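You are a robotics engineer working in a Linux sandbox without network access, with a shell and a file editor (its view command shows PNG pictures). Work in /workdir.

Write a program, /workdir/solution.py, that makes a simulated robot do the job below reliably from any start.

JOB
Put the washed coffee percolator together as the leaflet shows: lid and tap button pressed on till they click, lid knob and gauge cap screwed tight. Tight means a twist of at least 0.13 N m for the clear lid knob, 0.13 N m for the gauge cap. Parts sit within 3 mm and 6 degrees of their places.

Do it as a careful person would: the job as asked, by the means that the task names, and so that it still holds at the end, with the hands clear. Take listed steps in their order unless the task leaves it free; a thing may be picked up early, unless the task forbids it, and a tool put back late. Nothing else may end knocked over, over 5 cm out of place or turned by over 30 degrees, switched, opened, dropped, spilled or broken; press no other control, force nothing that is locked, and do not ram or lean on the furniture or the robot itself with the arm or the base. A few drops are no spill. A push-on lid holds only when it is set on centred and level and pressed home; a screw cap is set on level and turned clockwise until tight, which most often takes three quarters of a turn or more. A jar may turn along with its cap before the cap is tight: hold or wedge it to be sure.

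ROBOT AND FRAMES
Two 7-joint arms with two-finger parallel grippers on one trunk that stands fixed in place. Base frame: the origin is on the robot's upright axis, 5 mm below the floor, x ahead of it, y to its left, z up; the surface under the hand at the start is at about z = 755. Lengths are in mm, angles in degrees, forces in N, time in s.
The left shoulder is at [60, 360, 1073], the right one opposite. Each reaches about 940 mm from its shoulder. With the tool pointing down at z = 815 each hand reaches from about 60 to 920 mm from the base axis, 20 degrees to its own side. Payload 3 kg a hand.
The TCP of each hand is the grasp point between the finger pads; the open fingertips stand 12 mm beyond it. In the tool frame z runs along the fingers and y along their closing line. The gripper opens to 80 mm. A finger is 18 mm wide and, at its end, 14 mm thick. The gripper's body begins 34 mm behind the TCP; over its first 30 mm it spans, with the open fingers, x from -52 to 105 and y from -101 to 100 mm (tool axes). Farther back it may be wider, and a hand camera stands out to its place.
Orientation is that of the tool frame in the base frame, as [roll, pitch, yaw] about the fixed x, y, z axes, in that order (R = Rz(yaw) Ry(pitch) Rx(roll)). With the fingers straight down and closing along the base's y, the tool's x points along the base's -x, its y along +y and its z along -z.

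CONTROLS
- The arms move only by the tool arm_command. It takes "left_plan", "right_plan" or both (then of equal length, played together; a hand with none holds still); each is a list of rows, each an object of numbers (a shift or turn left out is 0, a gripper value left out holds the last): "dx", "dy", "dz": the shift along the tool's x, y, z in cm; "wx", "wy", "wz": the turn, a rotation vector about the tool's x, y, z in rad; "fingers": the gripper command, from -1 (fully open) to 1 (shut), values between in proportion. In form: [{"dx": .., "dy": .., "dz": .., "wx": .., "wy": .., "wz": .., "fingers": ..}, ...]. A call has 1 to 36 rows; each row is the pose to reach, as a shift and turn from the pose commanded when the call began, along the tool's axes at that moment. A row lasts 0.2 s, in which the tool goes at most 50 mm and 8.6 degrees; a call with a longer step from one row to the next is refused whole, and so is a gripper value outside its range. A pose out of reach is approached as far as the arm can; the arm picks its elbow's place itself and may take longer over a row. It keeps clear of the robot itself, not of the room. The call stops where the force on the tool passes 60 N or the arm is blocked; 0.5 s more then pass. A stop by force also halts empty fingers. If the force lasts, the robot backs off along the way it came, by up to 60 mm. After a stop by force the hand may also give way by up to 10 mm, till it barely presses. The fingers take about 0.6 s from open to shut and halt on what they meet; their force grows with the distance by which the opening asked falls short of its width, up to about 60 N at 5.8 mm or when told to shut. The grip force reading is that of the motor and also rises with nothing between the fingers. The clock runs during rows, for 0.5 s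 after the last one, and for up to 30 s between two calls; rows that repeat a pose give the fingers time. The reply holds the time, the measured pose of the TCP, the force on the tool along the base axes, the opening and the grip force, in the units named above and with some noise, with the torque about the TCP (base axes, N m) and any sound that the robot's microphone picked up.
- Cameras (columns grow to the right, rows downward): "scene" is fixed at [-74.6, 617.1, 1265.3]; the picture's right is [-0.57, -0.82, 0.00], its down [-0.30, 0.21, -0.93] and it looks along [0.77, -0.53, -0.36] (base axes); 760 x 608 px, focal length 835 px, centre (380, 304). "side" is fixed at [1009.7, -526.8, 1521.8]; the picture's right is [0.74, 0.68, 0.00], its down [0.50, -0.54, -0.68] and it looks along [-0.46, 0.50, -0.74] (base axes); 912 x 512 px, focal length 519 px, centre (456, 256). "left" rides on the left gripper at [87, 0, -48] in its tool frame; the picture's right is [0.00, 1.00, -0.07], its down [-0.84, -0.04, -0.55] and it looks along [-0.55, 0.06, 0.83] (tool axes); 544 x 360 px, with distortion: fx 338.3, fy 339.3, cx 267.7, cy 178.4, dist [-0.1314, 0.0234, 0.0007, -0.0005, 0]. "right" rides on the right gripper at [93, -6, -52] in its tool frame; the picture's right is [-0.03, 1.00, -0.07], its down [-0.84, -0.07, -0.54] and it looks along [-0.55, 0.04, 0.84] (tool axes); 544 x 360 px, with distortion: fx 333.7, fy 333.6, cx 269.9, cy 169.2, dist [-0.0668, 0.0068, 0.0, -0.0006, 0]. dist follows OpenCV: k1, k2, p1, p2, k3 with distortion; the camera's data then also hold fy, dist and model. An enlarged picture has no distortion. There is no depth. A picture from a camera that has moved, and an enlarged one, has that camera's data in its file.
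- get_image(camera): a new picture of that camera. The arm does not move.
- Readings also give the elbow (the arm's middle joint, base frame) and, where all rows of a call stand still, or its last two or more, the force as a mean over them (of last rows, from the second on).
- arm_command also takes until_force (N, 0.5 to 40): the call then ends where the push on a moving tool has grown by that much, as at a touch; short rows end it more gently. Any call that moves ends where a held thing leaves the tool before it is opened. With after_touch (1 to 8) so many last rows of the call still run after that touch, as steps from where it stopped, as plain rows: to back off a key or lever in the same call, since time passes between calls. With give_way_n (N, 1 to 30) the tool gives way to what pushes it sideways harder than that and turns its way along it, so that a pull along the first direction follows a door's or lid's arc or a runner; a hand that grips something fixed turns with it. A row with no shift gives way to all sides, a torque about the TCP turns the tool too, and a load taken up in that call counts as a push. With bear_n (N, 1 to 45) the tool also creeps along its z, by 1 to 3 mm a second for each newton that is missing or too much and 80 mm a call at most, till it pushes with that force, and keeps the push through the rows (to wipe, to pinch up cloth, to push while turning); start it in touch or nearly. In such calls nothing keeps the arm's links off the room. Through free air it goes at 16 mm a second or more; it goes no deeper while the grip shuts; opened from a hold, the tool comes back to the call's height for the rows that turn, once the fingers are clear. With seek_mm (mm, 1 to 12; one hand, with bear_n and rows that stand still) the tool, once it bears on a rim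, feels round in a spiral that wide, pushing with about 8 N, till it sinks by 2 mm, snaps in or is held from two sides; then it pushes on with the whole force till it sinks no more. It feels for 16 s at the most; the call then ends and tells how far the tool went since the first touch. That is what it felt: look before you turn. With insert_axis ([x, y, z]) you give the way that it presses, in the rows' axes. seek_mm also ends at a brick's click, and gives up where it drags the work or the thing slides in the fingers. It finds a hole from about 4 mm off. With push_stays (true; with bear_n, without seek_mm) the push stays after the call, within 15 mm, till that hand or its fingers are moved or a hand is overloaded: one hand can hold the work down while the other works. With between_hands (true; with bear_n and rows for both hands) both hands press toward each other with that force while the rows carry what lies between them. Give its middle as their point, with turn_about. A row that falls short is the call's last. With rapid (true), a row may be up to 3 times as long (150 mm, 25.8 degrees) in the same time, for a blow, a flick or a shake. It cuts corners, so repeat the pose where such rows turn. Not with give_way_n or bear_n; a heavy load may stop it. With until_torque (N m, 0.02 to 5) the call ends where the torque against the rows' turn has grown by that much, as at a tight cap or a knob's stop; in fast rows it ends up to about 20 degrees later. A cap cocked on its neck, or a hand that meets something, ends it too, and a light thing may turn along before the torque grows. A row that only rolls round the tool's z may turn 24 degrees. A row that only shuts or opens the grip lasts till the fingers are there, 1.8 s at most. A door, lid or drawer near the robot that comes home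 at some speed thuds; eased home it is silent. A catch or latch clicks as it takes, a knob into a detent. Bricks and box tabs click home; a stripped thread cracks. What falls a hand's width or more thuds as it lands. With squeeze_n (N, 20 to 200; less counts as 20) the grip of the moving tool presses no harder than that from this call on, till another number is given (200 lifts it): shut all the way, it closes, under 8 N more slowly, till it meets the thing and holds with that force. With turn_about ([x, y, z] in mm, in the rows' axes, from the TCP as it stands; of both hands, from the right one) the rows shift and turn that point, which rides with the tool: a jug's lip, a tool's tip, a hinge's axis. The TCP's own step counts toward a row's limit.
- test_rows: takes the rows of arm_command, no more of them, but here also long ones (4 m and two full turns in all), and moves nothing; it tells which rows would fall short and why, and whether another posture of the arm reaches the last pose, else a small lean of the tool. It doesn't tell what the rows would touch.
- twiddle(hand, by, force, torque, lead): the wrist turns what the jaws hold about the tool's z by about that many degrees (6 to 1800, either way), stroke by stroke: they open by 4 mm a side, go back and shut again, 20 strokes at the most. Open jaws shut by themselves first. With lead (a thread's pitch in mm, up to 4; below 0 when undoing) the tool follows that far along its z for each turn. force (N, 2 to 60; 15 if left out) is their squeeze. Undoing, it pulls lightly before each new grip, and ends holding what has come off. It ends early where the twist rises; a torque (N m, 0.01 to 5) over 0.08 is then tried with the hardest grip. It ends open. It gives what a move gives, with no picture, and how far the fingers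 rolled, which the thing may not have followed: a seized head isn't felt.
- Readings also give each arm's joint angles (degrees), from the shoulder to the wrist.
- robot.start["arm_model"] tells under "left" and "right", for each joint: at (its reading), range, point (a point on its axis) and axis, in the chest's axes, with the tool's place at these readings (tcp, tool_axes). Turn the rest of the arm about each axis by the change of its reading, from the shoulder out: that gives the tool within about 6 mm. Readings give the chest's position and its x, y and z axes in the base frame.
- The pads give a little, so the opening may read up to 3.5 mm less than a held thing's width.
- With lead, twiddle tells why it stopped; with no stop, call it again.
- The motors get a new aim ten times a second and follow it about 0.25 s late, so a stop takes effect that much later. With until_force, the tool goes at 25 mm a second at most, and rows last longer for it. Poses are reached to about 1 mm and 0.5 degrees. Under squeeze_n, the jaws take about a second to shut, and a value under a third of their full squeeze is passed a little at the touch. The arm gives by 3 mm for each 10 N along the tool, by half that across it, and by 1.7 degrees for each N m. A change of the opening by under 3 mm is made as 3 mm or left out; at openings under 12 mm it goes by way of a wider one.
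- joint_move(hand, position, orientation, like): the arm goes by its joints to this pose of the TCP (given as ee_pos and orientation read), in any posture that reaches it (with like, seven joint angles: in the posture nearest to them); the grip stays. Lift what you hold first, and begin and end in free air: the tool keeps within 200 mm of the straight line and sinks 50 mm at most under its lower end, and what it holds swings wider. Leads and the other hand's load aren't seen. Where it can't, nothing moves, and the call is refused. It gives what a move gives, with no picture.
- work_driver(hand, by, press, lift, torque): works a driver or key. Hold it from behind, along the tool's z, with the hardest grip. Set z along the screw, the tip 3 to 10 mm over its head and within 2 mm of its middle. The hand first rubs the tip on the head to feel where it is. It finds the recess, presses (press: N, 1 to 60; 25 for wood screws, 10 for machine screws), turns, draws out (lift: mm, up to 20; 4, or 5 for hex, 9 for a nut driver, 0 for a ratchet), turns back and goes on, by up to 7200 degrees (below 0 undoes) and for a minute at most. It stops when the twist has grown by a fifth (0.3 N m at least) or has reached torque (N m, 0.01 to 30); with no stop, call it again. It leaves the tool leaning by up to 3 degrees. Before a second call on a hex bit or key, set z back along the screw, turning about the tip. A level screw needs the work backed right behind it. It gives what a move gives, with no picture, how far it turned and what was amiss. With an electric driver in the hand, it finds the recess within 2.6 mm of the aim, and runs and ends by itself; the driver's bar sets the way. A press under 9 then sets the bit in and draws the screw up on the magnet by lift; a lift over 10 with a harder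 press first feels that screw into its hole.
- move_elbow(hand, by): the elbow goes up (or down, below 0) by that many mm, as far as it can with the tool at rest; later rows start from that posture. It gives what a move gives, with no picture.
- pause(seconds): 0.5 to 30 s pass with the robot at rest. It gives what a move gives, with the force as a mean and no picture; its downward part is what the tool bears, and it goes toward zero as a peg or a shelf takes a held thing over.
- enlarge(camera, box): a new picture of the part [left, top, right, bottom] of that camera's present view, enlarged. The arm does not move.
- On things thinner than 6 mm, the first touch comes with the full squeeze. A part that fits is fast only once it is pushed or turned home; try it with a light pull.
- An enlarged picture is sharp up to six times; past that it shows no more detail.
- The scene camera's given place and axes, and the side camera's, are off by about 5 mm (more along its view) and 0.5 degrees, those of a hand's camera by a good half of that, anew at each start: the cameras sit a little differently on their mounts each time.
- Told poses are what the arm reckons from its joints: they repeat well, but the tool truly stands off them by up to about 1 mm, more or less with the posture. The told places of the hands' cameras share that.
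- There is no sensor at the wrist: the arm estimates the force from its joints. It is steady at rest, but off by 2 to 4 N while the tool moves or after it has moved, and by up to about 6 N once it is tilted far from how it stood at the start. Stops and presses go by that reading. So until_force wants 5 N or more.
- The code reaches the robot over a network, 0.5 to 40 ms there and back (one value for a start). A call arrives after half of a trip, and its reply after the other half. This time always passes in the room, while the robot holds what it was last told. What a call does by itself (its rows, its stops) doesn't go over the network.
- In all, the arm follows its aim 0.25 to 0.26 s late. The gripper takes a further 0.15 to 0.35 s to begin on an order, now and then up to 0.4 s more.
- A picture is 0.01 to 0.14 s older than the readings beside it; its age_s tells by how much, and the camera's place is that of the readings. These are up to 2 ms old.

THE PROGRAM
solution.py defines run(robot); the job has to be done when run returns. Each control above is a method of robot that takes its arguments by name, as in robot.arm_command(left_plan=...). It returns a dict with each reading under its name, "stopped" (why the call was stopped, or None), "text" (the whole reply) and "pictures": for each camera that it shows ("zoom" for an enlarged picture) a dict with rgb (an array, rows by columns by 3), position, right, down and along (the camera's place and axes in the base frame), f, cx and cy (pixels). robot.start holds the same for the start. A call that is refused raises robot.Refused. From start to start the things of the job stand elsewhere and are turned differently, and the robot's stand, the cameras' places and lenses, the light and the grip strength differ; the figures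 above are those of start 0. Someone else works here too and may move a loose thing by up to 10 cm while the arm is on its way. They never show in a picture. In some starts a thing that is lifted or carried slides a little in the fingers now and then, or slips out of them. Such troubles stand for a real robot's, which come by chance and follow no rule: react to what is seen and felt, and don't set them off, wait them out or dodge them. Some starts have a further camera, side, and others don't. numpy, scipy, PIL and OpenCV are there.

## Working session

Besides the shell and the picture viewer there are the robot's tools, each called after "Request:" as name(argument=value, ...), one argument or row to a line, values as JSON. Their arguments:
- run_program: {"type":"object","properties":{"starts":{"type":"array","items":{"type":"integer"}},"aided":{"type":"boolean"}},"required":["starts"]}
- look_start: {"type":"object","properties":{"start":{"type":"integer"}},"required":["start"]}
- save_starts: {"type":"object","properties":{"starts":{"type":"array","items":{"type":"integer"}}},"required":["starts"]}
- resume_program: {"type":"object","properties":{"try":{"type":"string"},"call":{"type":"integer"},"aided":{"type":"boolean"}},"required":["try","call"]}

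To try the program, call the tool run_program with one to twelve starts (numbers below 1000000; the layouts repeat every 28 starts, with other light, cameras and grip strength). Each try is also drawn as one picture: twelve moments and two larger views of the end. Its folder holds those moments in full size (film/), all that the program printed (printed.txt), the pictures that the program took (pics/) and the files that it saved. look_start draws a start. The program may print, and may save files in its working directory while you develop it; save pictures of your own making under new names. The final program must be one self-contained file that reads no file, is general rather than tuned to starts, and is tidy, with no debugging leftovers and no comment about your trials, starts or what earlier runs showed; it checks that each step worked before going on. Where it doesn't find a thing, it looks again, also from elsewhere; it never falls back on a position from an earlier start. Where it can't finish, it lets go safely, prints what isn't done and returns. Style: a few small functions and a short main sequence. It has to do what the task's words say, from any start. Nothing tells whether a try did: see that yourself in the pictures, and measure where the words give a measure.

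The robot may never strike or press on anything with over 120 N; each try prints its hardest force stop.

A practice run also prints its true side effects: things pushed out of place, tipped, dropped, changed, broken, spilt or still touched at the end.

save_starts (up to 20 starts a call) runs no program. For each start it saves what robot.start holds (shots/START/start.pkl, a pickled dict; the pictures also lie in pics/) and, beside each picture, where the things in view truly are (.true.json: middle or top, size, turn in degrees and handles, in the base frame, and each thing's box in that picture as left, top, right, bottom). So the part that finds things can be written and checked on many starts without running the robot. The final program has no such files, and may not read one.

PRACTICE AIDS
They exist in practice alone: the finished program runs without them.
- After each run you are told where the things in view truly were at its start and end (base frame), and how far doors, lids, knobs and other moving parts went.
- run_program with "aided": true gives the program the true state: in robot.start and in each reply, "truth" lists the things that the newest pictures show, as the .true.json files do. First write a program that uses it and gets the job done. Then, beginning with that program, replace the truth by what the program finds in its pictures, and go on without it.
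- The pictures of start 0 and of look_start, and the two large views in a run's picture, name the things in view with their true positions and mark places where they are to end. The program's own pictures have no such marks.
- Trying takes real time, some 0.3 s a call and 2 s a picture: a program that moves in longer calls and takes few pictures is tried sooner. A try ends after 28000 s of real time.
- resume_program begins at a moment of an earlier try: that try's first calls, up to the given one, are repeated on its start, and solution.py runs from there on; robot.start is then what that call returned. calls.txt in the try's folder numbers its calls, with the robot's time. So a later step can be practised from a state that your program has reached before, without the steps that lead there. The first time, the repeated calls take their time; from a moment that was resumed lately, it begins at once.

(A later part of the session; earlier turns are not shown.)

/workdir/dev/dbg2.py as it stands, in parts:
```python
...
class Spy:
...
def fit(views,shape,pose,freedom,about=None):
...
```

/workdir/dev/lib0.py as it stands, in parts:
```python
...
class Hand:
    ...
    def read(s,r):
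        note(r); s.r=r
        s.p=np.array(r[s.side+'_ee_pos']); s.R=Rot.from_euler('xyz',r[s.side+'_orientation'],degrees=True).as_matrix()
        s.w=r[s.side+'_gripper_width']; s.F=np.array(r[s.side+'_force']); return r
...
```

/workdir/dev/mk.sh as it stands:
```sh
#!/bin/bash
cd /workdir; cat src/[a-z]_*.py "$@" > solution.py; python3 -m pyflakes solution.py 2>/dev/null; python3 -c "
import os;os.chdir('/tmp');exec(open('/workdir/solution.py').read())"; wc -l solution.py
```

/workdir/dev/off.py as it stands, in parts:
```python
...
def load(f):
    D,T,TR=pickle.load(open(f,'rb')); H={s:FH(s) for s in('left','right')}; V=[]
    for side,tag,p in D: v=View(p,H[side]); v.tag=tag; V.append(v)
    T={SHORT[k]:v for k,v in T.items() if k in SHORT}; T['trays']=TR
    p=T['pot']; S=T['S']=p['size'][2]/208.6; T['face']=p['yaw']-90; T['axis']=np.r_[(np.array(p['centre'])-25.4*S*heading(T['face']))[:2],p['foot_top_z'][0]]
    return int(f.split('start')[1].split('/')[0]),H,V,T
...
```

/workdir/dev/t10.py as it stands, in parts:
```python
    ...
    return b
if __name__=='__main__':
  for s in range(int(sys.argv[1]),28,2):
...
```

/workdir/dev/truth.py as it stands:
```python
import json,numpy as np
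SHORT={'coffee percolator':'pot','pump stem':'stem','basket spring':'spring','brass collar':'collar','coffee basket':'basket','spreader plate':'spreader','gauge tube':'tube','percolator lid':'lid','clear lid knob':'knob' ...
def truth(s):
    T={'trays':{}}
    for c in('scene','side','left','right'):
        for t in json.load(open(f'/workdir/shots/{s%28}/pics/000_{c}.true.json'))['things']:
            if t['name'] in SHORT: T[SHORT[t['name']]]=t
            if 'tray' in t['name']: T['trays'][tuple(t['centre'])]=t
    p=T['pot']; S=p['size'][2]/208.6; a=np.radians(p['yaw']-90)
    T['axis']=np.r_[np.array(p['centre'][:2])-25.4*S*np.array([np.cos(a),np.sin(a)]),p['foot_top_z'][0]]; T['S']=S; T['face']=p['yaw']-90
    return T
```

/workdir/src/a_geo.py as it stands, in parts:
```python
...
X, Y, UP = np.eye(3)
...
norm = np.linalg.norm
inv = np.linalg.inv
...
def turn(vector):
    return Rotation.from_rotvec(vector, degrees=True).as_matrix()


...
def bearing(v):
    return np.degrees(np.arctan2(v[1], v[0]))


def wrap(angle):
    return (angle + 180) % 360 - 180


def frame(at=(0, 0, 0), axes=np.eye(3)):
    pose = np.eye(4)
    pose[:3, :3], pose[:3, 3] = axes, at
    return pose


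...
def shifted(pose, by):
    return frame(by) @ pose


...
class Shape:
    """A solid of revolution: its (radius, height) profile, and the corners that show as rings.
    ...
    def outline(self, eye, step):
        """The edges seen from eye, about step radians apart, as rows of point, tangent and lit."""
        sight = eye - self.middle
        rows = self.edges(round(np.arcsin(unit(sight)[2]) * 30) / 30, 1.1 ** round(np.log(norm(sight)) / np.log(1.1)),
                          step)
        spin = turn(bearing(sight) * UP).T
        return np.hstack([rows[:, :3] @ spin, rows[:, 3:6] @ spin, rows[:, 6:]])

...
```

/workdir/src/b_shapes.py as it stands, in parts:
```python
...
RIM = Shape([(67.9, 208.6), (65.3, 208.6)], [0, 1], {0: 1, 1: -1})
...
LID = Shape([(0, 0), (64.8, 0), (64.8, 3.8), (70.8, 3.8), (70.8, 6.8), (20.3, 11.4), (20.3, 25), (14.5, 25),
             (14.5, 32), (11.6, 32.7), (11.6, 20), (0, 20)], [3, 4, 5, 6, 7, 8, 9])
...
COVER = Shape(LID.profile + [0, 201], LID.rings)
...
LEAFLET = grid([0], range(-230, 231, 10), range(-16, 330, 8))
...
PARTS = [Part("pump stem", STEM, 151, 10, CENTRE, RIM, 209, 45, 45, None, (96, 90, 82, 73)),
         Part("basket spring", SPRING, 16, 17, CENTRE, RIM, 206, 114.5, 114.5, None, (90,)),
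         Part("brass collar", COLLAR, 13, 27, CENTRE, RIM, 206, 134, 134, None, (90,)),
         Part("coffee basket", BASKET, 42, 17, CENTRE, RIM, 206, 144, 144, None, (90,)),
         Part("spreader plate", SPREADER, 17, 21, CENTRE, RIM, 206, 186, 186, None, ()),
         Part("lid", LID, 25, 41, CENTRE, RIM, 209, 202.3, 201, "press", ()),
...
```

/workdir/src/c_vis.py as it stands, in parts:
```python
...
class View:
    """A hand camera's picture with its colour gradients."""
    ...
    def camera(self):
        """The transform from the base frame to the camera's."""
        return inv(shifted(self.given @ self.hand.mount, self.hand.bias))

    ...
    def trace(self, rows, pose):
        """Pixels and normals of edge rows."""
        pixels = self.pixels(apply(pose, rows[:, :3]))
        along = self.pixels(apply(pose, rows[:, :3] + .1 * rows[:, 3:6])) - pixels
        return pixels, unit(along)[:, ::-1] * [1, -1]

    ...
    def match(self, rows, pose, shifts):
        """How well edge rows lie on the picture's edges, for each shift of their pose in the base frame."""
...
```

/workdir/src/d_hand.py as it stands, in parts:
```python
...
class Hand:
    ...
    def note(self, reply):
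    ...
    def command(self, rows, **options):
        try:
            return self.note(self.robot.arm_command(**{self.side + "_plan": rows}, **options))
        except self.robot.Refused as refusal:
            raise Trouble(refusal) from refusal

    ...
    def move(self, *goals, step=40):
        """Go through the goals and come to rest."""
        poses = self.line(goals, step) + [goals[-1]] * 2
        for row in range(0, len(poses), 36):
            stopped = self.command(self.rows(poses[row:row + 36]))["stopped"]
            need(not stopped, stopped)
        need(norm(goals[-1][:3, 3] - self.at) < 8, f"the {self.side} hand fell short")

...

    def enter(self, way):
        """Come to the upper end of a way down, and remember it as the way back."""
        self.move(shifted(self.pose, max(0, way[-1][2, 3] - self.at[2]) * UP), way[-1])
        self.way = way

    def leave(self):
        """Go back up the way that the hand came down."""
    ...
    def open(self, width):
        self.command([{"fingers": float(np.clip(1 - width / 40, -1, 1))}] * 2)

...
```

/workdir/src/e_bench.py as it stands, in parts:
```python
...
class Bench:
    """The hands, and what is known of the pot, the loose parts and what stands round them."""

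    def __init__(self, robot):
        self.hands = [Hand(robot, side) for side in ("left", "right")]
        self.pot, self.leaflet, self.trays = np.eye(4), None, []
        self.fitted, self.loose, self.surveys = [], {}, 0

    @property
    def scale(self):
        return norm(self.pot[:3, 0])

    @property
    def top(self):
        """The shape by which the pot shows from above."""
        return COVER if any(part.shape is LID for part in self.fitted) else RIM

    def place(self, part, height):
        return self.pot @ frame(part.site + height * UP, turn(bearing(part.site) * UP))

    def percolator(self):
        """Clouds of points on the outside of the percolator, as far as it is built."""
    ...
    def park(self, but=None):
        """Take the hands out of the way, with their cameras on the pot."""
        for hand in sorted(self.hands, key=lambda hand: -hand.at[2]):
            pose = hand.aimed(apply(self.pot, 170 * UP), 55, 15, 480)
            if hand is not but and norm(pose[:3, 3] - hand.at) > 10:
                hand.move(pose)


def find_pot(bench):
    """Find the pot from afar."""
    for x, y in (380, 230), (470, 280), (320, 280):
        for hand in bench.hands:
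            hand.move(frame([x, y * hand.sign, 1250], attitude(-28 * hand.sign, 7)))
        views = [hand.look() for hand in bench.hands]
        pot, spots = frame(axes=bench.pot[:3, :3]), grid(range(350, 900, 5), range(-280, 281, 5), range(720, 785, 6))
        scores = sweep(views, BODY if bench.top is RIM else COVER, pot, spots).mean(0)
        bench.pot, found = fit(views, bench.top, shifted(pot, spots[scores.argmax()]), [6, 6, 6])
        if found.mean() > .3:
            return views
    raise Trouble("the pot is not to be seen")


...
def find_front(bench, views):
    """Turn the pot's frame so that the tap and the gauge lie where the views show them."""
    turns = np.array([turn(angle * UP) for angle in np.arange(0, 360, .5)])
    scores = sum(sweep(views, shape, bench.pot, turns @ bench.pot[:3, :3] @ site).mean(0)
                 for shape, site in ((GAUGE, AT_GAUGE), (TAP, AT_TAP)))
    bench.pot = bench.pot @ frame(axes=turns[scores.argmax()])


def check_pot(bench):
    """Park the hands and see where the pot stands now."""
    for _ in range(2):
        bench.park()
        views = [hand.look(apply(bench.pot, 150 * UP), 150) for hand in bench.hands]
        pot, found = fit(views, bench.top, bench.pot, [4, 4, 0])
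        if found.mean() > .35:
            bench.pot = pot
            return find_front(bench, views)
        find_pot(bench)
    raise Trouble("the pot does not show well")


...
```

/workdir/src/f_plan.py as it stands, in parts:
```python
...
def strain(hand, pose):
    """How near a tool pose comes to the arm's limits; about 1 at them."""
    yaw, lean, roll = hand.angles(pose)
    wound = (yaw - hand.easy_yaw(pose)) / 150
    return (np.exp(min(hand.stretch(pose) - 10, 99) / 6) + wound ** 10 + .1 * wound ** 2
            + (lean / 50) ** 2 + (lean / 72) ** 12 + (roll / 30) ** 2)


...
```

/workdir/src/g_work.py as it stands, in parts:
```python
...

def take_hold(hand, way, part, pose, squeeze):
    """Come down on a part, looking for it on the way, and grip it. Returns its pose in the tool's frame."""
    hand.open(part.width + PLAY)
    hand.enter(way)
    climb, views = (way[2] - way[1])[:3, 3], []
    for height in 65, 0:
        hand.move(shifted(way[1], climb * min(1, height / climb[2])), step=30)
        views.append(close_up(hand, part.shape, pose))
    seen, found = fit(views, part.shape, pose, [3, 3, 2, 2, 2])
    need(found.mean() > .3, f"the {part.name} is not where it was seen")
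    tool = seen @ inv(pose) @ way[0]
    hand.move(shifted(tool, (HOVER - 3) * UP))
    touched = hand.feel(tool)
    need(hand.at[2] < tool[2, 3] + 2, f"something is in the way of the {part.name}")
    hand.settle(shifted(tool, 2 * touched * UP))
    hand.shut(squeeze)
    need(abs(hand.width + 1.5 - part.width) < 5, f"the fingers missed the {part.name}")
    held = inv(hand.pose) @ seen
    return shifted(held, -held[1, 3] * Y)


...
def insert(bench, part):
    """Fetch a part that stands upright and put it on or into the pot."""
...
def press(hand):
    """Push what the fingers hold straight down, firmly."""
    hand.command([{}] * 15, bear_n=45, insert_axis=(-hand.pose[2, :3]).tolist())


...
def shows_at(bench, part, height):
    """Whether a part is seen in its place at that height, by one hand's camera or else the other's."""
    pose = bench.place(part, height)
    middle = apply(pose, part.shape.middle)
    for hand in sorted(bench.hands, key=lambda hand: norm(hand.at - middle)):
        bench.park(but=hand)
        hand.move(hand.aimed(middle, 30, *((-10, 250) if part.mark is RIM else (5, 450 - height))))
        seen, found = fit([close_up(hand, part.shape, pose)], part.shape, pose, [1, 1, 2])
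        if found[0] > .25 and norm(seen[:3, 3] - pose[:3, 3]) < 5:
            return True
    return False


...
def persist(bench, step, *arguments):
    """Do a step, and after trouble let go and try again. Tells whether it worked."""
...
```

```bash
cd /workdir; python3 - <<'E'
import re
def sub(f,a,b):
    s=open(f).read(); assert s.count(a)==1,(f,a,s.count(a)); open(f,'w').write(s.replace(a,b))
e='src/e_bench.py'
sub(e,'''    @property
    def top(self):
        """The shape by which the pot shows from above."""
        return COVER if any(part.shape is LID for part in self.fitted) else RIM

''','')
sub(e,"self.pot, self.leaflet, self.trays = np.eye(4), None, []","self.pot, self.top, self.leaflet, self.trays = np.eye(4), RIM, None, []")
sub(e,'''        pot, found = fit(views, bench.top, bench.pot, [4, 4, 0])
        if found.mean() > .35:
            bench.pot = pot
            return find_front(bench, views)
''','''        fits = {top: fit(views, top, bench.pot, [4, 4, 0]) for top in (RIM, COVER)}
        top = max(fits, key=lambda top: fits[top][1].mean())
        if fits[top][1].mean() > .3:
            bench.pot, bench.top = fits[top][0], top
            return find_front(bench, views)
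''')
sub(e,'''                hand.move(pose)


def find_pot''','''                hand.move(pose)

    def other(self, hand):
        return self.hands[hand is self.hands[0]]

    def enter(self, hand, way):
        """Bring a hand to the upper end of a way down, with the other hand making room if it is idle."""
        other = self.other(hand)
        lack = 350 - min((other.at[1] - pose[1, 3]) * other.sign for pose in way)
        if lack > 60 and not other.way:
            other.move(shifted(other.pose, lack * other.sign * Y))
        hand.move(shifted(hand.pose, max(0, way[-1][2, 3] - hand.at[2]) * UP), way[-1])
        hand.way = way


def find_pot''')
sub('src/d_hand.py','''    def enter(self, way):
        """Come to the upper end of a way down, and remember it as the way back."""
        self.move(shifted(self.pose, max(0, way[-1][2, 3] - self.at[2]) * UP), way[-1])
        self.way = way

''','')
s=open('src/g_work.py').read().replace('hand.enter(way)','bench.enter(hand, way)').replace('take_hold(hand,','take_hold(bench, hand,'); open('src/g_work.py','w').write(s)
sub('src/f_plan.py',"+ (lean / 50) ** 2 + (lean / 72) ** 12 + (roll / 30) ** 2)","+ (lean / 50) ** 2 + (lean / 72) ** 12 + (roll / 30) ** 2 + (min(pose[1, 3] * hand.sign, 0) / 250) ** 2)")
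sub('src/g_work.py',"if found[0] > .25 and norm(seen","if found[0] > .3 and norm(seen")
E
cat > dev/sub.py <<'E'
def sub(f,a,b):
    f='/workdir/src/'+{'a':'a_geo','b':'b_shapes','c':'c_vis','d':'d_hand','e':'e_bench','f':'f_plan','g':'g_work'}[f]+'.py'
    s=open(f).read(); assert s.count(a)==1,(f,a,s.count(a)); open(f,'w').write(s.replace(a,b))
E
dev/mk.sh dev/dbg2.py
```

```text
1103 solution.py
```

Request:
run_program(
  starts=[0,2,21],
  aided=true,
)

```text
start 0: the program ran to its end; ended at 549 s after 378 calls; force stops 0; side effects: the hand isn't clear of perk lid; picture: runs/016_start0/film.png
truly, at the start (base frame, mm): coffee percolator middle [643.0, 19.0, 856.0], turned -103.0 degrees; pump stem middle [598.0, 340.0, 838.0], turned 171.0 degrees; basket spring middle [502.0, 253.0, 770.0], turned 120.0 degrees; brass collar middle [724.0, 253.0, 765.0], turned -82.0 degrees; coffee basket middle [626.0, 245.0, 781.0], turned -14.0 degrees; spreader plate middle [755.0, 350.0, 769.0], turned -16.0 degrees; gauge tube middle [666.0, -297.0, 823.0], turned 17.0 degrees; percolator lid middle [775.0, -223.0, 776.0], turned -179.0 degrees; clear lid knob middle [641.0, -216.0, 774.0], turned -79.0 degrees; gauge cap middle [596.0, -239.0, 773.0], turned -122.0 degrees; tap button middle [632.0, -287.0, 771.0], turned 14.0 degrees; green parts tray middle [718.0, -239.0, 767.0], turned -73.0 degrees; green parts tray middle [634.0, 311.0, 763.0], turned -87.0 degrees; coffee percolator leaflet middle [883.0, 41.0, 1042.0], turned -84.0 degrees; mash mill crank middle [1055.0, 150.0, 1070.0], turned to -0.0 degrees (shut 0.0, open 360.0)
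truly, at the end (base frame, mm): coffee percolator middle [644.0, 18.0, 856.0], turned -104.0 degrees; pump stem middle [667.0, 12.0, 876.0], turned 139.0 degrees; brass collar middle [666.0, 12.0, 888.0], turned -143.0 degrees; coffee basket middle [666.0, 11.0, 914.0], turned -28.0 degrees; spreader plate middle [666.0, 12.0, 943.0], turned -59.0 degrees; gauge tube middle [666.0, -296.0, 823.0], turned 17.0 degrees; percolator lid middle [668.0, 12.0, 964.0], turned -102.0 degrees; clear lid knob middle [641.0, -216.0, 774.0], turned -79.0 degrees; gauge cap middle [597.0, -239.0, 773.0], turned -122.0 degrees; tap button middle [632.0, -287.0, 771.0], turned 14.0 degrees; coffee percolator leaflet middle [883.0, 41.0, 1042.0], turned -84.0 degrees; green parts tray middle [718.0, -239.0, 767.0], turned -73.0 degrees; green parts tray middle [634.0, 311.0, 763.0], turned -87.0 degrees; mash mill crank middle [1055.0, 150.0, 1070.0], turned to -0.0 degrees (shut 0.0, open 360.0)
truly, parts that move: mash mill crank turns from 0 (shut) to 360 (open) degrees: -0 at the start, -0 to -0 on the way, -0 at the end; cheese grater crank turns from 0 (shut) to 360 (open) degrees: -0 at the start, -0 to -0 on the way, -0 at the end
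Trouble: the left hand fell short
Trouble: the left hand fell short
Trouble: the left hand fell short
Trouble: the left hand fell short
Trouble: the left hand fell short
Trouble: the left hand fell short
Not done: lid, lid knob, gauge tube, gauge cap, tap button
t 548.6 calls 378 cpu 69

start 2: the program ran to its end; ended at 541 s after 374 calls; force stops 0; side effects: the hand isn't clear of perk lid; picture: runs/016_start2/film.png
truly, at the start (base frame, mm): coffee percolator middle [730.0, 100.0, 863.0], turned -80.0 degrees; pump stem middle [585.0, 321.0, 843.0], turned 30.0 degrees; basket spring middle [640.0, 284.0, 771.0], turned 126.0 degrees; brass collar middle [753.0, 427.0, 766.0], turned -133.0 degrees; coffee basket middle [719.0, 346.0, 783.0], turned 41.0 degrees; spreader plate middle [834.0, 467.0, 770.0], turned 127.0 degrees; gauge tube middle [744.0, -236.0, 829.0], turned -154.0 degrees; percolator lid middle [854.0, -114.0, 778.0], turned 167.0 degrees; clear lid knob middle [705.0, -127.0, 776.0], turned -15.0 degrees; gauge cap middle [673.0, -243.0, 775.0], turned -174.0 degrees; tap button middle [640.0, -163.0, 773.0], turned -131.0 degrees; green parts tray middle [736.0, 403.0, 763.0], turned -82.0 degrees; coffee percolator leaflet middle [1001.0, 138.0, 1043.0], turned -84.0 degrees; green parts tray middle [796.0, -163.0, 769.0], turned -74.0 degrees
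truly, at the end (base frame, mm): coffee percolator middle [730.0, 101.0, 863.0], turned -81.0 degrees; pump stem middle [755.0, 106.0, 884.0], turned 27.0 degrees; basket spring middle [755.0, 106.0, 883.0], turned 138.0 degrees; brass collar middle [755.0, 106.0, 898.0], turned -79.0 degrees; coffee basket middle [756.0, 105.0, 925.0], turned 20.0 degrees; spreader plate middle [756.0, 105.0, 956.0], turned 76.0 degrees; gauge tube middle [744.0, -236.0, 829.0], turned -154.0 degrees; percolator lid middle [756.0, 105.0, 979.0], turned -171.0 degrees; clear lid knob middle [705.0, -127.0, 776.0], turned -15.0 degrees; gauge cap middle [673.0, -243.0, 775.0], turned -174.0 degrees; tap button middle [640.0, -163.0, 773.0], turned -131.0 degrees; coffee percolator leaflet middle [1001.0, 138.0, 1043.0], turned -84.0 degrees; green parts tray middle [796.0, -163.0, 769.0], turned -74.0 degrees; green parts tray middle [736.0, 403.0, 763.0], turned -82.0 degrees; mash mill crank middle [1174.0, 246.0, 1071.0], turned to -0.0 degrees (shut 0.0, open 360.0)
truly, parts that move: mash mill crank turns from 0 (shut) to 360 (open) degrees: -0 at the start, -0 to -0 on the way, -0 at the end; cheese grater crank turns from 0 (shut) to 360 (open) degrees: -0 at the start, -0 to -0 on the way, -0 at the end
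Trouble: the left hand fell short
Trouble: the left hand fell short
Trouble: the left hand fell short
Trouble: the left hand fell short
Trouble: the left hand fell short
Trouble: the left hand fell short
Not done: lid, lid knob, gauge tube, gauge cap, tap button
t 541.3 calls 374 cpu 68

start 21: the program ran to its end; ended at 562 s after 382 calls; force stops 0; side effects: the hand isn't clear of perk lid; picture: runs/016_start21/film.png
truly, at the start (base frame, mm): coffee percolator middle [629.0, 77.0, 853.0], turned -76.0 degrees; pump stem middle [527.0, -149.0, 834.0], turned 50.0 degrees; basket spring middle [757.0, -252.0, 763.0], turned 115.0 degrees; brass collar middle [554.0, -237.0, 759.0], turned 2.0 degrees; coffee basket middle [649.0, -243.0, 775.0], turned -91.0 degrees; spreader plate middle [745.0, -138.0, 762.0], turned 49.0 degrees; gauge tube middle [622.0, 290.0, 820.0], turned -169.0 degrees; percolator lid middle [769.0, 342.0, 770.0], turned -112.0 degrees; clear lid knob middle [622.0, 406.0, 768.0], turned 175.0 degrees; gauge cap middle [549.0, 315.0, 767.0], turned -165.0 degrees; tap button middle [548.0, 355.0, 765.0], turned -28.0 degrees; green parts tray middle [656.0, -199.0, 756.0], turned -86.0 degrees; green parts tray middle [681.0, 327.0, 761.0], turned -91.0 degrees; coffee percolator leaflet middle [910.0, 54.0, 1036.0], turned -94.0 degrees
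truly, at the end (base frame, mm): coffee percolator middle [630.0, 74.0, 853.0], turned -75.0 degrees; pump stem middle [656.0, 80.0, 874.0], turned 36.0 degrees; basket spring middle [657.0, 79.0, 873.0], turned -173.0 degrees; brass collar middle [657.0, 80.0, 887.0], turned -74.0 degrees; coffee basket middle [655.0, 80.0, 913.0], turned -77.0 degrees; spreader plate middle [656.0, 80.0, 943.0], turned 124.0 degrees; gauge tube middle [622.0, 290.0, 820.0], turned -169.0 degrees; percolator lid middle [655.0, 81.0, 965.0], turned -151.0 degrees; clear lid knob middle [622.0, 406.0, 768.0], turned 175.0 degrees; gauge cap middle [549.0, 315.0, 767.0], turned -165.0 degrees; tap button middle [548.0, 355.0, 765.0], turned -28.0 degrees; coffee percolator leaflet middle [910.0, 54.0, 1036.0], turned -94.0 degrees; green parts tray middle [681.0, 327.0, 761.0], turned -91.0 degrees; green parts tray middle [656.0, -199.0, 756.0], turned -86.0 degrees
truly, parts that move: mash mill crank turns from 0 (shut) to 360 (open) degrees: -0 at the start, -0 to -0 on the way, -0 at the end
Trouble: the left hand fell short
Trouble: the left hand fell short
Trouble: the left hand fell short
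Trouble: the left hand fell short
Trouble: the left hand fell short
Trouble: the left hand fell short
Not done: lid, lid knob, gauge tube, gauge cap, tap button
t 562.4 calls 382 cpu 70
```

```bash
cd /workdir; for s in 0 21; do awk '/== lid/{p=1} p' runs/016_start$s/log.txt | sed -n 11,30p | cut -c1-260; echo; done
```

```text
#217 t325  load [ 6.46 -0.15 24.09] [-0.25  0.   -0.93]
#218 t325  fit insert RIM [0.66] d [0.29 0.07 0.  ] at [666.9  13.3 955.3] tilt 0.0 
#222 t331    right {'until_force': 6} [666.9  13.5 975. ] yaw 77 F [-1.1, 0.9, 0.0] Tz -0.2 w 38.4 ["stopped in row 5 (right hand): the force on the tool changed by as much as was asked; the commanded pose now lies on the row's lin"]
#228 t338  fit check_pot RIM [0.14 0.19] d [5.04 0.08 0.  ] at [671.6  13.3 955.3] tilt 0.0 
#228 t338  fit check_pot COVER [0.47 0.17] d [ 2.77 -3.25  0.  ] at [669.3   9.9 963.7] tilt 0.0 
#228 t338  pot [669.33   9.94 754.96] S 0.960 face 164.0 true [666.77  13.51] 755.0 167.0
#235 t347  fit take_hold LID [0.56 0.51] d [-2.83  2.93  1.52] at [666.5  12.9 966.5] tilt 2.1 true [667.0, 13.0, 966.0] tilt 0 z[950.0, 981.0] yaw -102.0
#237 t351    left {'until_force': 6} [666.7  12.8 974.1] yaw -76 F [1.0, -1.0, 1.3] Tz 0.34 w 55.2 
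#241 t356    left {'squeeze_n': 50} [666.6  13.  974.6] yaw -76 F [0.9, -0.6, 0.5] Tz -0.1 w 38.4 
#242 t359    left {'bear_n': 45} [667.6  12.5 972.7] yaw -76 F [-11.2, 7.6, 44.2] Tz -0.13 w 38.4 ['heard: snap']
#242 t359 [('stopped', None), ('t', 359.0), ('heard', 'snap'), ('pictures', {})]
#244 t363 !! TROUBLE the left hand fell short @ ['fasten', 'release', 'leave', 'move', 'need'] true [667.0, 13.0, 964.0] tilt 0 z[948.0, 980.0] yaw -102.0
#246 t366 == lid again
#250 t370  fit check_pot RIM [0.16 0.2 ] d [2.07 2.64 0.  ] at [671.4  12.6 955.3] tilt 0.0 
#250 t370  fit check_pot COVER [0.34 0.34] d [-1.6   3.21  0.  ] at [667.7  13.1 963.7] tilt 0.0 
#250 t370  pot [667.73  13.15 754.96] S 0.960 face 167.0 true [667.77  13.51] 755.0 167.0
#252 t373  fit shows_at LID [0.58] d [ 0.07  0.13 -0.44] at [667.8  13.3 963.3] tilt 0.0 true [667.0, 13.0, 964.0] tilt 0 z[948.0, 980.0] yaw -102.0
#255 t375  fit check_pot RIM [0.15 0.21] d [ 3.9  -0.05  0.  ] at [671.6  13.1 955.3] tilt 0.0 
#255 t375  fit check_pot COVER [0.36 0.32] d [-0.06 -0.31  0.  ] at [667.7  12.8 963.7] tilt 0.0 
#255 t375  pot [667.67  12.84 754.96] S 0.960 face 166.5 true [667.77  13.51] 755.0 167.0

#223 t341  load [ 0.6   0.56 23.42] [ 0.03  0.   -0.99]
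#224 t341  fit insert RIM [0.4] d [ 0.27 -1.02  0.  ] at [653.9  81.1 956.3] tilt 0.0 
#228 t347    left {'until_force': 6} [653.9  80.5 977.1] yaw -77 F [-0.3, 0.5, -1.2] Tz 0.09 w 39.2 ["stopped in row 5 (left hand): the force on the tool changed by as much as was asked; the commanded pose now lies on the row's line"]
#230 t348  fit see_load LID [0.5] d [ 0.07 -0.25 -0.04] at [653.8  81.5 998.4] tilt 4.1 true [653.0, 80.0, 996.0] tilt 1 z[979.0, 1014.0] yaw -154.0
#230 t348  load [ 0.04  0.35 23.34] [ 0.07 -0.   -0.99]
#231 t348  fit insert RIM [0.55] d [-0.18  0.29  0.  ] at [653.5  82.4 956.3] tilt 0.0 
#233 t352    left {'until_force': 6} [654.   81.4 976.2] yaw -77 F [0.3, -1.6, -2.3] Tz -0.06 w 39.2 ["stopped in row 5 (left hand): the force on the tool changed by as much as was asked; the commanded pose now lies on the row's line"]
#239 t359  fit check_pot RIM [0.11 0.22] d [3.74 0.24 0.  ] at [657.4  82.4 956.3] tilt 0.0 
#239 t359  fit check_pot COVER [0.48 0.19] d [ 1.63 -2.46  0.  ] at [655.3  79.7 965. ] tilt 0.0 
#239 t359  pot [655.3   79.67 749.21] S 0.993 face -167.5 true [653.47  82.1 ] 749.0 -166.0
#246 t368  fit take_hold LID [0.56 0.54] d [-1.69  2.47  0.91] at [653.6  82.1 967.2] tilt 2.3 true [653.0, 82.0, 967.0] tilt 0 z[950.0, 983.0] yaw -152.0
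#248 t372    left {'until_force': 6} [653.8  82.2 976. ] yaw -78 F [0.0, -1.4, -0.5] Tz 0.05 w 55.2 
#249 t373    left {'squeeze_n': 50} [653.9  82.2 976.1] yaw -78 F [0.1, -1.3, -0.5] Tz 0.04 w 38.9 
#250 t377    left {'bear_n': 45} [654.2  82.4 974.6] yaw -78 F [-13.8, 5.5, 45.2] Tz -0.08 w 38.9 ['heard: snap']
#250 t377 [('stopped', None), ('t', 376.7), ('heard', 'snap'), ('pictures', {})]
#252 t380 !! TROUBLE the left hand fell short @ ['fasten', 'release', 'leave', 'move', 'need'] true [654.0, 82.0, 965.0] tilt 0 z[949.0, 982.0] yaw -153.0
#254 t383 == lid again
#258 t387  fit check_pot RIM [0.17 0.21] d [1.97 1.38 0.  ] at [657.3  81.1 956.3] tilt 0.0 
#258 t387  fit check_pot COVER [0.41 0.39] d [-0.7   2.34  0.  ] at [654.6  82.  965. ] tilt 0.0 
#258 t387  pot [654.6   82.01 749.21] S 0.993 face -166.5 true [654.47  82.1 ] 749.0 -166.0
```

```bash
cd /workdir; cat dev/off.py | head -60; cat > dev/fv.py <<'E'
"""fv.py RUN n [n...] -> /tmp/fv.png : draw logged fits"""
import sys,pickle,glob
exec(''.join(open(f).read() for f in sorted(glob.glob('/workdir/src/[a-z]_*.py'))))
np.set_printoptions(precision=2, suppress=True, linewidth=200)
class H: mount=np.eye(4); bias=np.zeros(3)
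def unpack(d):
    g=inv(d['camera']); v=View(dict(rgb=cv2.imdecode(d['rgb'],1),f=d['f'],cx=d['centre'][0]+.5,cy=d['centre'][1]+.5,position=g[:3,3],right=g[:3,0],down=g[:3,1],along=g[:3,2]),H)
    v.open=cv2.imdecode(d['open'],0); v.side=d['side']; return v
def fits(run):
    f=open('/workdir/runs/%s/fits.pkl'%run,'rb')
    while True:
        try: yield pickle.load(f)
        except Exception: return
def draw(v,shape,pose,size=500,crop=True,dots=True):
    p=v.camera@pose; px=v.trace(v.outline(shape,p,7),p)[0]
    c=(px.max(0)+px.min(0))/2; h=(px.max(0)-px.min(0)).max()*.62+10
    if not crop or h>v.size[0]/2: c=v.size/2; h=v.size[0]/2
    k=size/2/h; M=np.array([[k,0,size/2-k*c[0]],[0,k,size*.4-k*c[1]]])
    im=cv2.warpAffine(v.rgb,M,(size,int(size*.8)),flags=cv2.INTER_CUBIC)
    if dots:
        for q in px: cv2.circle(im,tuple(np.int32((M@[*q,1])*16)),14,(255,0,0),-1,cv2.LINE_AA,4)
    return im
def sheet(ims,cols,out='/tmp/fv.png'):
    while len(ims)%cols: ims.append(ims[0]*0)
    cv2.imwrite(out,np.vstack([np.hstack(ims[i:i+cols]) for i in range(0,len(ims),cols)])[...,::-1])
if __name__=='__main__':
    ims=[]; jobs=[]
    for a in sys.argv[1:]:
        if '_' in a: jobs.append((a,[]))
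        else: jobs[-1][1].append(a)
    for run,ns in jobs:
        for n,who,sn,vs,pose,fr,ab,p,f in fits(run):
            if str(n) in ns or str(n)+sn in ns:
                for d,ff in zip(vs,f):
                    im=draw(unpack(d),globals()[sn],p); cv2.putText(im,'%s %d %s %s %.2f'%(run[9:],n,who,sn,ff),(4,14),0,.5,(255,255,0),1); ims.append(im)
    sheet(ims,min(len(ims),3 if len(ims)!=4 else 2))
E
python3 dev/fv.py 016_start0 228COVER 250COVER 235
```

```text
import sys,glob,pickle,time; sys.path.insert(0,'dev')
for f in sorted(glob.glob('src/[a-e]_*.py')): exec(open(f).read())
from truth import SHORT
from vis0 import sheet
np.set_printoptions(precision=2, suppress=True, linewidth=200)
class FH:
    def __init__(s,side): s.side=side; s.mount=np.eye(4); s.bias=np.zeros(3)
RUNS=sorted(glob.glob('runs/01[34]*/survey.pkl'),key=lambda f:int(f.split('start')[1].split('/')[0]))
def load(f):
    D,T,TR=pickle.load(open(f,'rb')); H={s:FH(s) for s in('left','right')}; V=[]
    for side,tag,p in D: v=View(p,H[side]); v.tag=tag; V.append(v)
    T={SHORT[k]:v for k,v in T.items() if k in SHORT}; T['trays']=TR
    p=T['pot']; S=T['S']=p['size'][2]/208.6; T['face']=p['yaw']-90; T['axis']=np.r_[(np.array(p['centre'])-25.4*S*heading(T['face']))[:2],p['foot_top_z'][0]]
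    return int(f.split('start')[1].split('/')[0]),H,V,T
def paint(view,items,zoom=1):
    im=cv2.resize(view.rgb[...,::-1],None,fx=zoom,fy=zoom,interpolation=cv2.INTER_CUBIC)
    for shape,pose in items:
        for p in view.trace(view.outline(shape,view.camera@pose,8/zoom),view.camera@pose)[0]:
            if abs(p).max()<3000: cv2.circle(im,tuple(np.round(((p+.5)*zoom-.5)*16).astype(int).tolist()),14,(255,0,255),-1,cv2.LINE_AA,4)
    return im[::-1,::-1].copy()
def loadcal(f):
    s,H,V,T=load(f); pot,M=pickle.load(open('dev/cal.pkl','rb'))[s]
    for k,h in H.items(): h.mount,h.bias=M[k]
    return s,H,V,T,pot,norm(pot[:3,0])
```

View /tmp/fv.png

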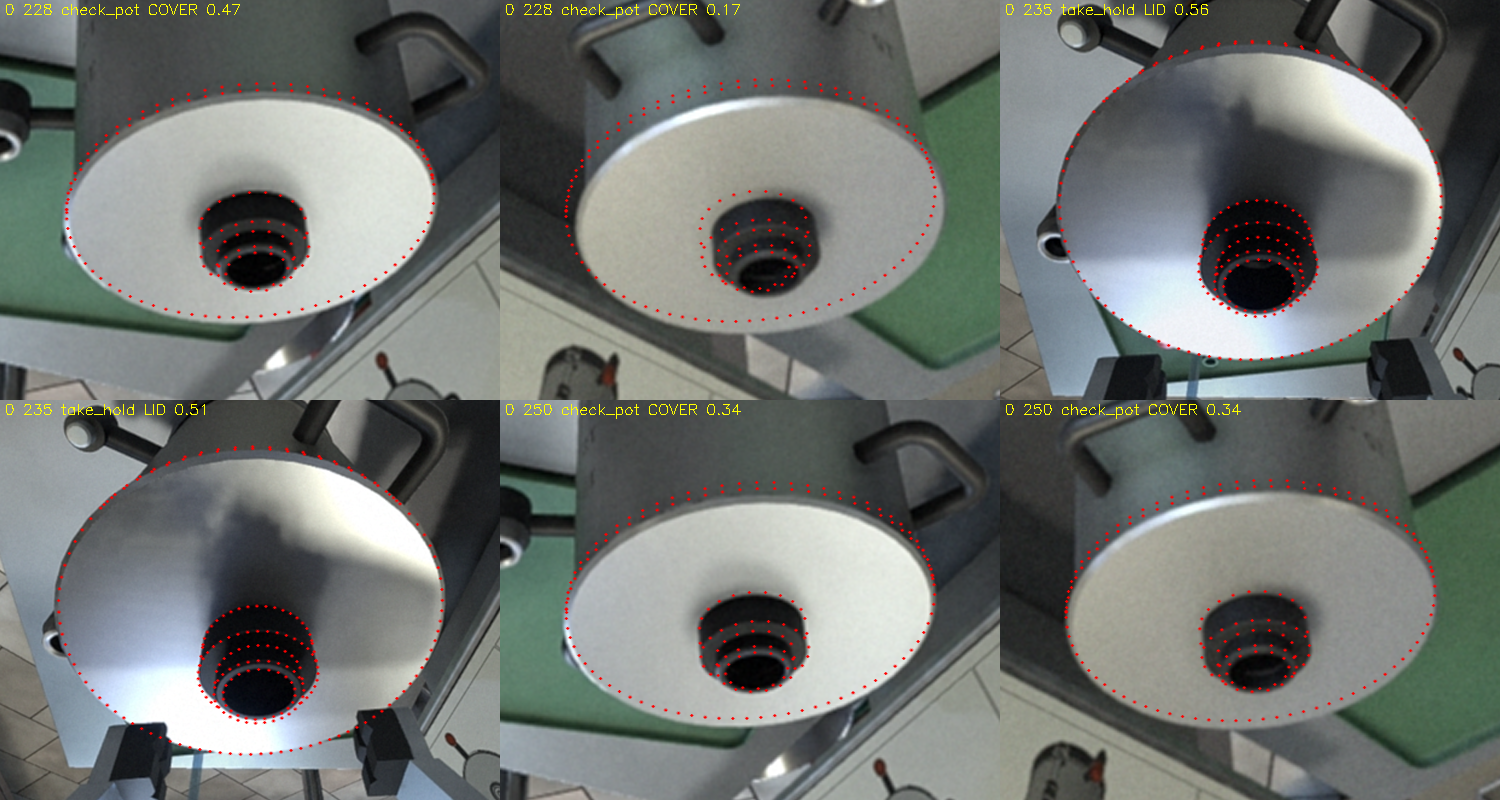

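```bash
cd /workdir; cat > dev/t11.py <<'E'
import sys; sys.path.insert(0,'dev'); from fv import *
for run in '016_start0','016_start21','016_start2':
    F=list(fits(run)); k=[i for i,f in enumerate(F) if f[1]=='shows_at' and f[2]=='LID'][0]
    G=[f for f in F[k-1:k+5] if f[2] in('LID','COVER')]
    views=[unpack(d) for f in G for d in f[3]]; pot=G[0][7]
    rings=[(70.8,7.6),(70.8,10.6),(20.3,11),(20.3,25),(14.5,32),(11.6,32.7)]
    base=Shape([(0, 0), (64.8, 0), (64.8, 7.6), (70.8, 7.6), (70.8, 10.6), (20.3, 11), (20.3, 25), (14.5, 25),(14.5, 32), (11.6, 32.7), (11.6, 20), (0, 20)], [3, 4, 5, 6, 7, 8, 9])
    pose,f=fit(views,base,pot@frame(201*UP),[1,1,1]); print(run,f,(inv(pot)@pose)[:3,3])
    for i in base.rings:
        sh=Shape(base.profile,[i]); r,z=base.profile[i]; best=[]
        for dr in np.arange(-2.5,2.6,.25):
            dz=np.arange(-2.5,2.6,.25); sc=0
            for v in views:
                rows=v.outline(sh,v.camera@pose,3); rows=rows[abs(rows[:,5])<.01].copy()
                if len(rows)<3: continue
                rows[:,:2]*=(r+dr)/r; sc=sc+v.match(rows,pose,dz[:,None]*UP)
            best.append((sc.max()/len(views),r+dr,z+dz[sc.argmax()]))
        print('  ',i,np.array(max(best)))
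    if run=='016_start0': sheet([draw(v,base,pose) for v in views[:6]],3)
E
python3 dev/t11.py
```

```text
016_start0 [0.61 0.58 0.61 0.6  0.59 0.61 0.57] [  0.88   0.39 201.42]
   3 [ 0.55 70.8   9.85]
   4 [ 0.59 70.8   9.85]
   5 [ 0.64 20.05 11.25]
   6 [ 0.48 20.05 24.75]
   7 [ 0.35 14.5  25.25]
   8 [ 0.62 12.   33.5 ]
   9 [ 0.65 11.35 33.2 ]
016_start21 [0.58 0.6  0.66 0.57 0.61 0.64 0.64] [  0.21  -0.52 201.29]
   3 [ 0.54 70.8   9.85]
   4 [ 0.54 69.05 12.1 ]
   5 [ 0.66 20.05 11.25]
   6 [ 0.5  20.05 25.  ]
   7 [ 0.36 14.25 24.75]
   8 [ 0.65 12.   33.25]
   9 [ 0.66 11.6  32.95]
016_start2 [0.53 0.62 0.64 0.56 0.59 0.63 0.57] [  1.5   -2.39 201.57]
   3 [ 0.51 68.8   7.6 ]
   4 [ 0.52 68.8  11.85]
   5 [ 0.66 20.3  12.  ]
   6 [ 0.51 20.3  25.25]
   7 [ 0.29 14.5  25.25]
   8 [ 0.62 12.   33.25]
   9 [ 0.63 11.6  33.2 ]
```

```bash
cd /workdir; python3 - <<'E'
import sys; sys.path.insert(0,'dev'); from sub import sub
sub('b','''LID = Shape([(0, 0), (64.8, 0), (64.8, 3.8), (70.8, 3.8), (70.8, 6.8), (20.3, 11.4), (20.3, 25), (14.5, 25),
             (14.5, 32), (11.6, 32.7), (11.6, 20), (0, 20)], [3, 4, 5, 6, 7, 8, 9])''','''LID = Shape([(0, 0), (64.8, 0), (64.8, 7.4), (70.8, 7.4), (70.8, 10.2), (20.1, 11.6), (20.1, 25.3), (14.4, 25.3),
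             (14.4, 32.5), (11.6, 33.4), (11.6, 20), (0, 20)], [3, 4, 5, 6, 7, 8, 9])''')
sub('b','COVER = Shape(LID.profile + [0, 201], LID.rings)','COVER = Shape(LID.profile + [0, 201.4], LID.rings)')
E
cat > dev/res.py <<'E'

# ---------------- resume support
def rebuild(robot,state):
    r=robot.pause(seconds=.5)
    pics={s:robot.get_image(camera=s)['pictures'][s] for s in('left','right')}
    robot.start=dict(r,pictures=pics,arm_model={'left':{'point':[[60,360,0]]},'right':{'point':[[60,-360,0]]}})
    robot.start.setdefault('chest position',[0,0,1073])
    b=Bench(robot); d=pickle.loads(state); b.pot=d['pot']; b.trays=d['trays']; b.fitted=PARTS[:d['fitted']]; b.surveys=d['surveys']
    b.loose={globals()[k]:v for k,v in d['loose'].items()}; b.top=COVER if d['fitted']>5 else RIM
    L=d['leaflet']; ax=turn(wrap(bearing(L[3]-L[0])-bearing(LEAFLET[-1]-LEAFLET[0]))*UP); b.leaflet=(LEAFLET-LEAFLET[0])@ax.T+L[0]
    for h,(m,bias) in zip(b.hands,d['hands']): h.mount,h.bias=m,bias; h.note(h.reply)
    return b
E
cat > dev/rs.sh <<'E'
#!/bin/bash
# rs.sh statefile [script]: build a solution that resumes with that state
cd /workdir; python3 -c "print('STATE=',repr(open('$1','rb').read()))" > /tmp/state.py
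cat > /tmp/cont.py <<'F'
def run(robot):
    b=rebuild(Spy(robot),STATE); print(all(persist(b,mount,p) for p in PARTS[len(b.fitted):])); b.park()
F
dev/mk.sh dev/dbg2.py dev/res.py /tmp/state.py ${2:-/tmp/cont.py}
E
chmod +x dev/rs.sh; ls runs/016_start0/*.pkl
cat > /tmp/x.py <<'E'
def run(robot):
    b=rebuild(Spy(robot),STATE); h=b.hands[0]
    def show(t): print(t,h.at,h.force,h.width,[l for l in h.reply['text'].split('\n') if not l.startswith(('left_','right_','chest'))])
    show('0'); press(h); show('press'); h.command([{}]*2); show('still'); h.open(55); show('open'); h.command([{'dz':-2.}]*3); show('up20'); h.command([{'dz':-2.}]*3); show('up20')
    print({k:v for k,v in robot.test_rows(left_plan=[{'dz':-5.},{'dz':-5.,'dy':70.},{'dz':-5.,'wz':3.}]).items() if k!='truth'})
    print({k:v for k,v in robot.test_rows(left_plan=[{'dz':-5.}]).items() if k!='truth'})
E
dev/rs.sh $(ls runs/016_start0/state*.pkl | sort -V | sed -n 6p) /tmp/x.py
```

```text
runs/016_start0/fits.pkl
runs/016_start0/state115.pkl
runs/016_start0/state143.pkl
runs/016_start0/state172.pkl
runs/016_start0/state197.pkl
runs/016_start0/state246.pkl
runs/016_start0/state273.pkl
runs/016_start0/state30.pkl
runs/016_start0/state300.pkl
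runs/016_start0/state327.pkl
runs/016_start0/state353.pkl
runs/016_start0/state85.pkl
1122 solution.py
```

Request:
resume_program(
  try="016_start0",
  call=241,
  aided=true,
)

```text
start 0: the program ran to its end; ended at 365 s after 10 calls; force stops 0; side effects: the hand isn't clear of perk lid; picture: runs/017_start0/film.png
truly, at the start (base frame, mm): coffee percolator middle [643.0, 19.0, 856.0], turned -103.0 degrees; pump stem middle [598.0, 340.0, 838.0], turned 171.0 degrees; basket spring middle [502.0, 253.0, 770.0], turned 120.0 degrees; brass collar middle [724.0, 253.0, 765.0], turned -82.0 degrees; coffee basket middle [626.0, 245.0, 781.0], turned -14.0 degrees; spreader plate middle [755.0, 350.0, 769.0], turned -16.0 degrees; gauge tube middle [666.0, -297.0, 823.0], turned 17.0 degrees; percolator lid middle [775.0, -223.0, 776.0], turned -179.0 degrees; clear lid knob middle [641.0, -216.0, 774.0], turned -79.0 degrees; gauge cap middle [596.0, -239.0, 773.0], turned -122.0 degrees; tap button middle [632.0, -287.0, 771.0], turned 14.0 degrees; green parts tray middle [718.0, -239.0, 767.0], turned -73.0 degrees; green parts tray middle [634.0, 311.0, 763.0], turned -87.0 degrees; coffee percolator leaflet middle [883.0, 41.0, 1042.0], turned -84.0 degrees; mash mill crank middle [1055.0, 150.0, 1070.0], turned to -0.0 degrees (shut 0.0, open 360.0)
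truly, at the end (base frame, mm): coffee percolator middle [643.0, 19.0, 856.0], turned -103.0 degrees; pump stem middle [666.0, 13.0, 876.0], turned 140.0 degrees; brass collar middle [666.0, 13.0, 888.0], turned -143.0 degrees; coffee basket middle [666.0, 12.0, 914.0], turned -27.0 degrees; spreader plate middle [666.0, 13.0, 943.0], turned -59.0 degrees; gauge tube middle [666.0, -296.0, 823.0], turned 17.0 degrees; percolator lid middle [667.0, 13.0, 964.0], turned -102.0 degrees; clear lid knob middle [641.0, -216.0, 774.0], turned -79.0 degrees; gauge cap middle [597.0, -239.0, 773.0], turned -122.0 degrees; tap button middle [632.0, -287.0, 771.0], turned 14.0 degrees; coffee percolator leaflet middle [883.0, 41.0, 1042.0], turned -84.0 degrees; green parts tray middle [718.0, -239.0, 767.0], turned -73.0 degrees; green parts tray middle [634.0, 311.0, 763.0], turned -87.0 degrees; mash mill crank middle [1055.0, 150.0, 1070.0], turned to -0.0 degrees (shut 0.0, open 360.0)
truly, parts that move: mash mill crank turns from 0 (shut) to 360 (open) degrees: -0 at the start, -0 to -0 on the way, -0 at the end; cheese grater crank turns from 0 (shut) to 360 (open) degrees: -0 at the start, -0 to -0 on the way, -0 at the end
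0 [666.75  13.22 974.62] [ 0.9 -0.6  0.5] 38.4 ['t: 356.5']
press [667.55  13.02 972.92] [-10.5   9.5  45.5] 38.4 ['t: 360.0', "left joints allow a turn about the tool's z of: [190.0, -180.0]", 'heard: snap']
still [667.55  12.92 972.92] [-10.5   9.5  45.4] 38.4 ['t: 360.9', "left joints allow a turn about the tool's z of: [190.0, -180.0]"]
open [667.55  12.92 973.12] [ 1.1 -0.3  2.6] 55.2 ['t: 363.1', "left joints allow a turn about the tool's z of: [180.0, -180.0]"]
up20 [667.55  12.92 972.22] [ 3.6 -1.4 11.4] 55.2 ['t: 364.3', "left joints allow a turn about the tool's z of: [180.0, -180.0]"]
up20 [666.05  14.72 984.82] [-0.1 -0.4  0.5] 55.2 ['t: 365.4', "left joints allow a turn about the tool's z of: [180.0, -180.0]"]
{'stopped': None, 'text': 'left hand would fall short: row 2, 3 (row 2: the arm is stretched; short by 573.0 mm and 0.0 degrees; another posture of the arm reaches the last pose)', 'left hand would fall short': 'row 2, 3 (row 2: the arm is stretched; short by 573.0 mm and 0.0 degrees; another posture of the arm reaches the last pose)', 'pictures': {}}
{'stopped': None, 'text': 'every row is in reach', 'every row is in reach': '', 'pictures': {}}
```

```bash
cd /workdir; python3 - <<'E'
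import sys; sys.path.insert(0,'dev'); from sub import sub
sub('g','''    """Push what the fingers hold straight down, firmly."""
    hand.command([{}] * 15, bear_n=45, insert_axis=(-hand.pose[2, :3]).tolist())
''','''    """Push what the fingers hold straight down, firmly; then open and take the strain off the arm at once."""
    hand.command([{}] * 15, bear_n=45, insert_axis=(-hand.pose[2, :3]).tolist())
    hand.open(hand.width + 12)
    hand.command(hand.rows([shifted(hand.pose, 42 * UP)] * 3))
''')
E
dev/rs.sh runs/016_start0/state197.pkl
```

```text
1120 solution.py
```

Request:
resume_program(
  try="016_start0",
  call=197,
  aided=true,
)

```text
start 0: the program ran to its end; ended at 595 s after 212 calls; force stops 0; side effects: none; picture: runs/018_start0/film.png
truly, at the start (base frame, mm): coffee percolator middle [643.0, 19.0, 856.0], turned -103.0 degrees; pump stem middle [598.0, 340.0, 838.0], turned 171.0 degrees; basket spring middle [502.0, 253.0, 770.0], turned 120.0 degrees; brass collar middle [724.0, 253.0, 765.0], turned -82.0 degrees; coffee basket middle [626.0, 245.0, 781.0], turned -14.0 degrees; spreader plate middle [755.0, 350.0, 769.0], turned -16.0 degrees; gauge tube middle [666.0, -297.0, 823.0], turned 17.0 degrees; percolator lid middle [775.0, -223.0, 776.0], turned -179.0 degrees; clear lid knob middle [641.0, -216.0, 774.0], turned -79.0 degrees; gauge cap middle [596.0, -239.0, 773.0], turned -122.0 degrees; tap button middle [632.0, -287.0, 771.0], turned 14.0 degrees; green parts tray middle [718.0, -239.0, 767.0], turned -73.0 degrees; green parts tray middle [634.0, 311.0, 763.0], turned -87.0 degrees; coffee percolator leaflet middle [883.0, 41.0, 1042.0], turned -84.0 degrees; mash mill crank middle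 [1055.0, 150.0, 1070.0], turned to -0.0 degrees (shut 0.0, open 360.0)
truly, at the end (base frame, mm): coffee percolator middle [632.0, 30.0, 856.0], turned -121.0 degrees; pump stem middle [652.0, 17.0, 876.0], turned 125.0 degrees; brass collar middle [652.0, 17.0, 888.0], turned -157.0 degrees; coffee basket middle [652.0, 16.0, 914.0], turned -40.0 degrees; spreader plate middle [652.0, 17.0, 943.0], turned -71.0 degrees; gauge tube middle [666.0, -297.0, 823.0], turned 17.0 degrees; percolator lid middle [652.0, 18.0, 964.0], turned -135.0 degrees; clear lid knob middle [641.0, -216.0, 774.0], turned -79.0 degrees; gauge cap middle [597.0, -239.0, 773.0], turned -122.0 degrees; tap button middle [632.0, -287.0, 771.0], turned 14.0 degrees
truly, parts that move: mash mill crank turns from 0 (shut) to 360 (open) degrees: -0 at the start, -0 to -0 on the way, -0 at the end; cheese grater crank turns from 0 (shut) to 360 (open) degrees: -0 at the start, -0 to -0 on the way, -0 at the end
Trouble: the lid knob is not where it was seen
Trouble: the lid knob is not where it was seen
Trouble: the lid knob is not where it was seen
Trouble: the lid knob is not where it was seen
Trouble: the fingers missed the lid knob
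Trouble: something is in the way of the pot's rim
False
```

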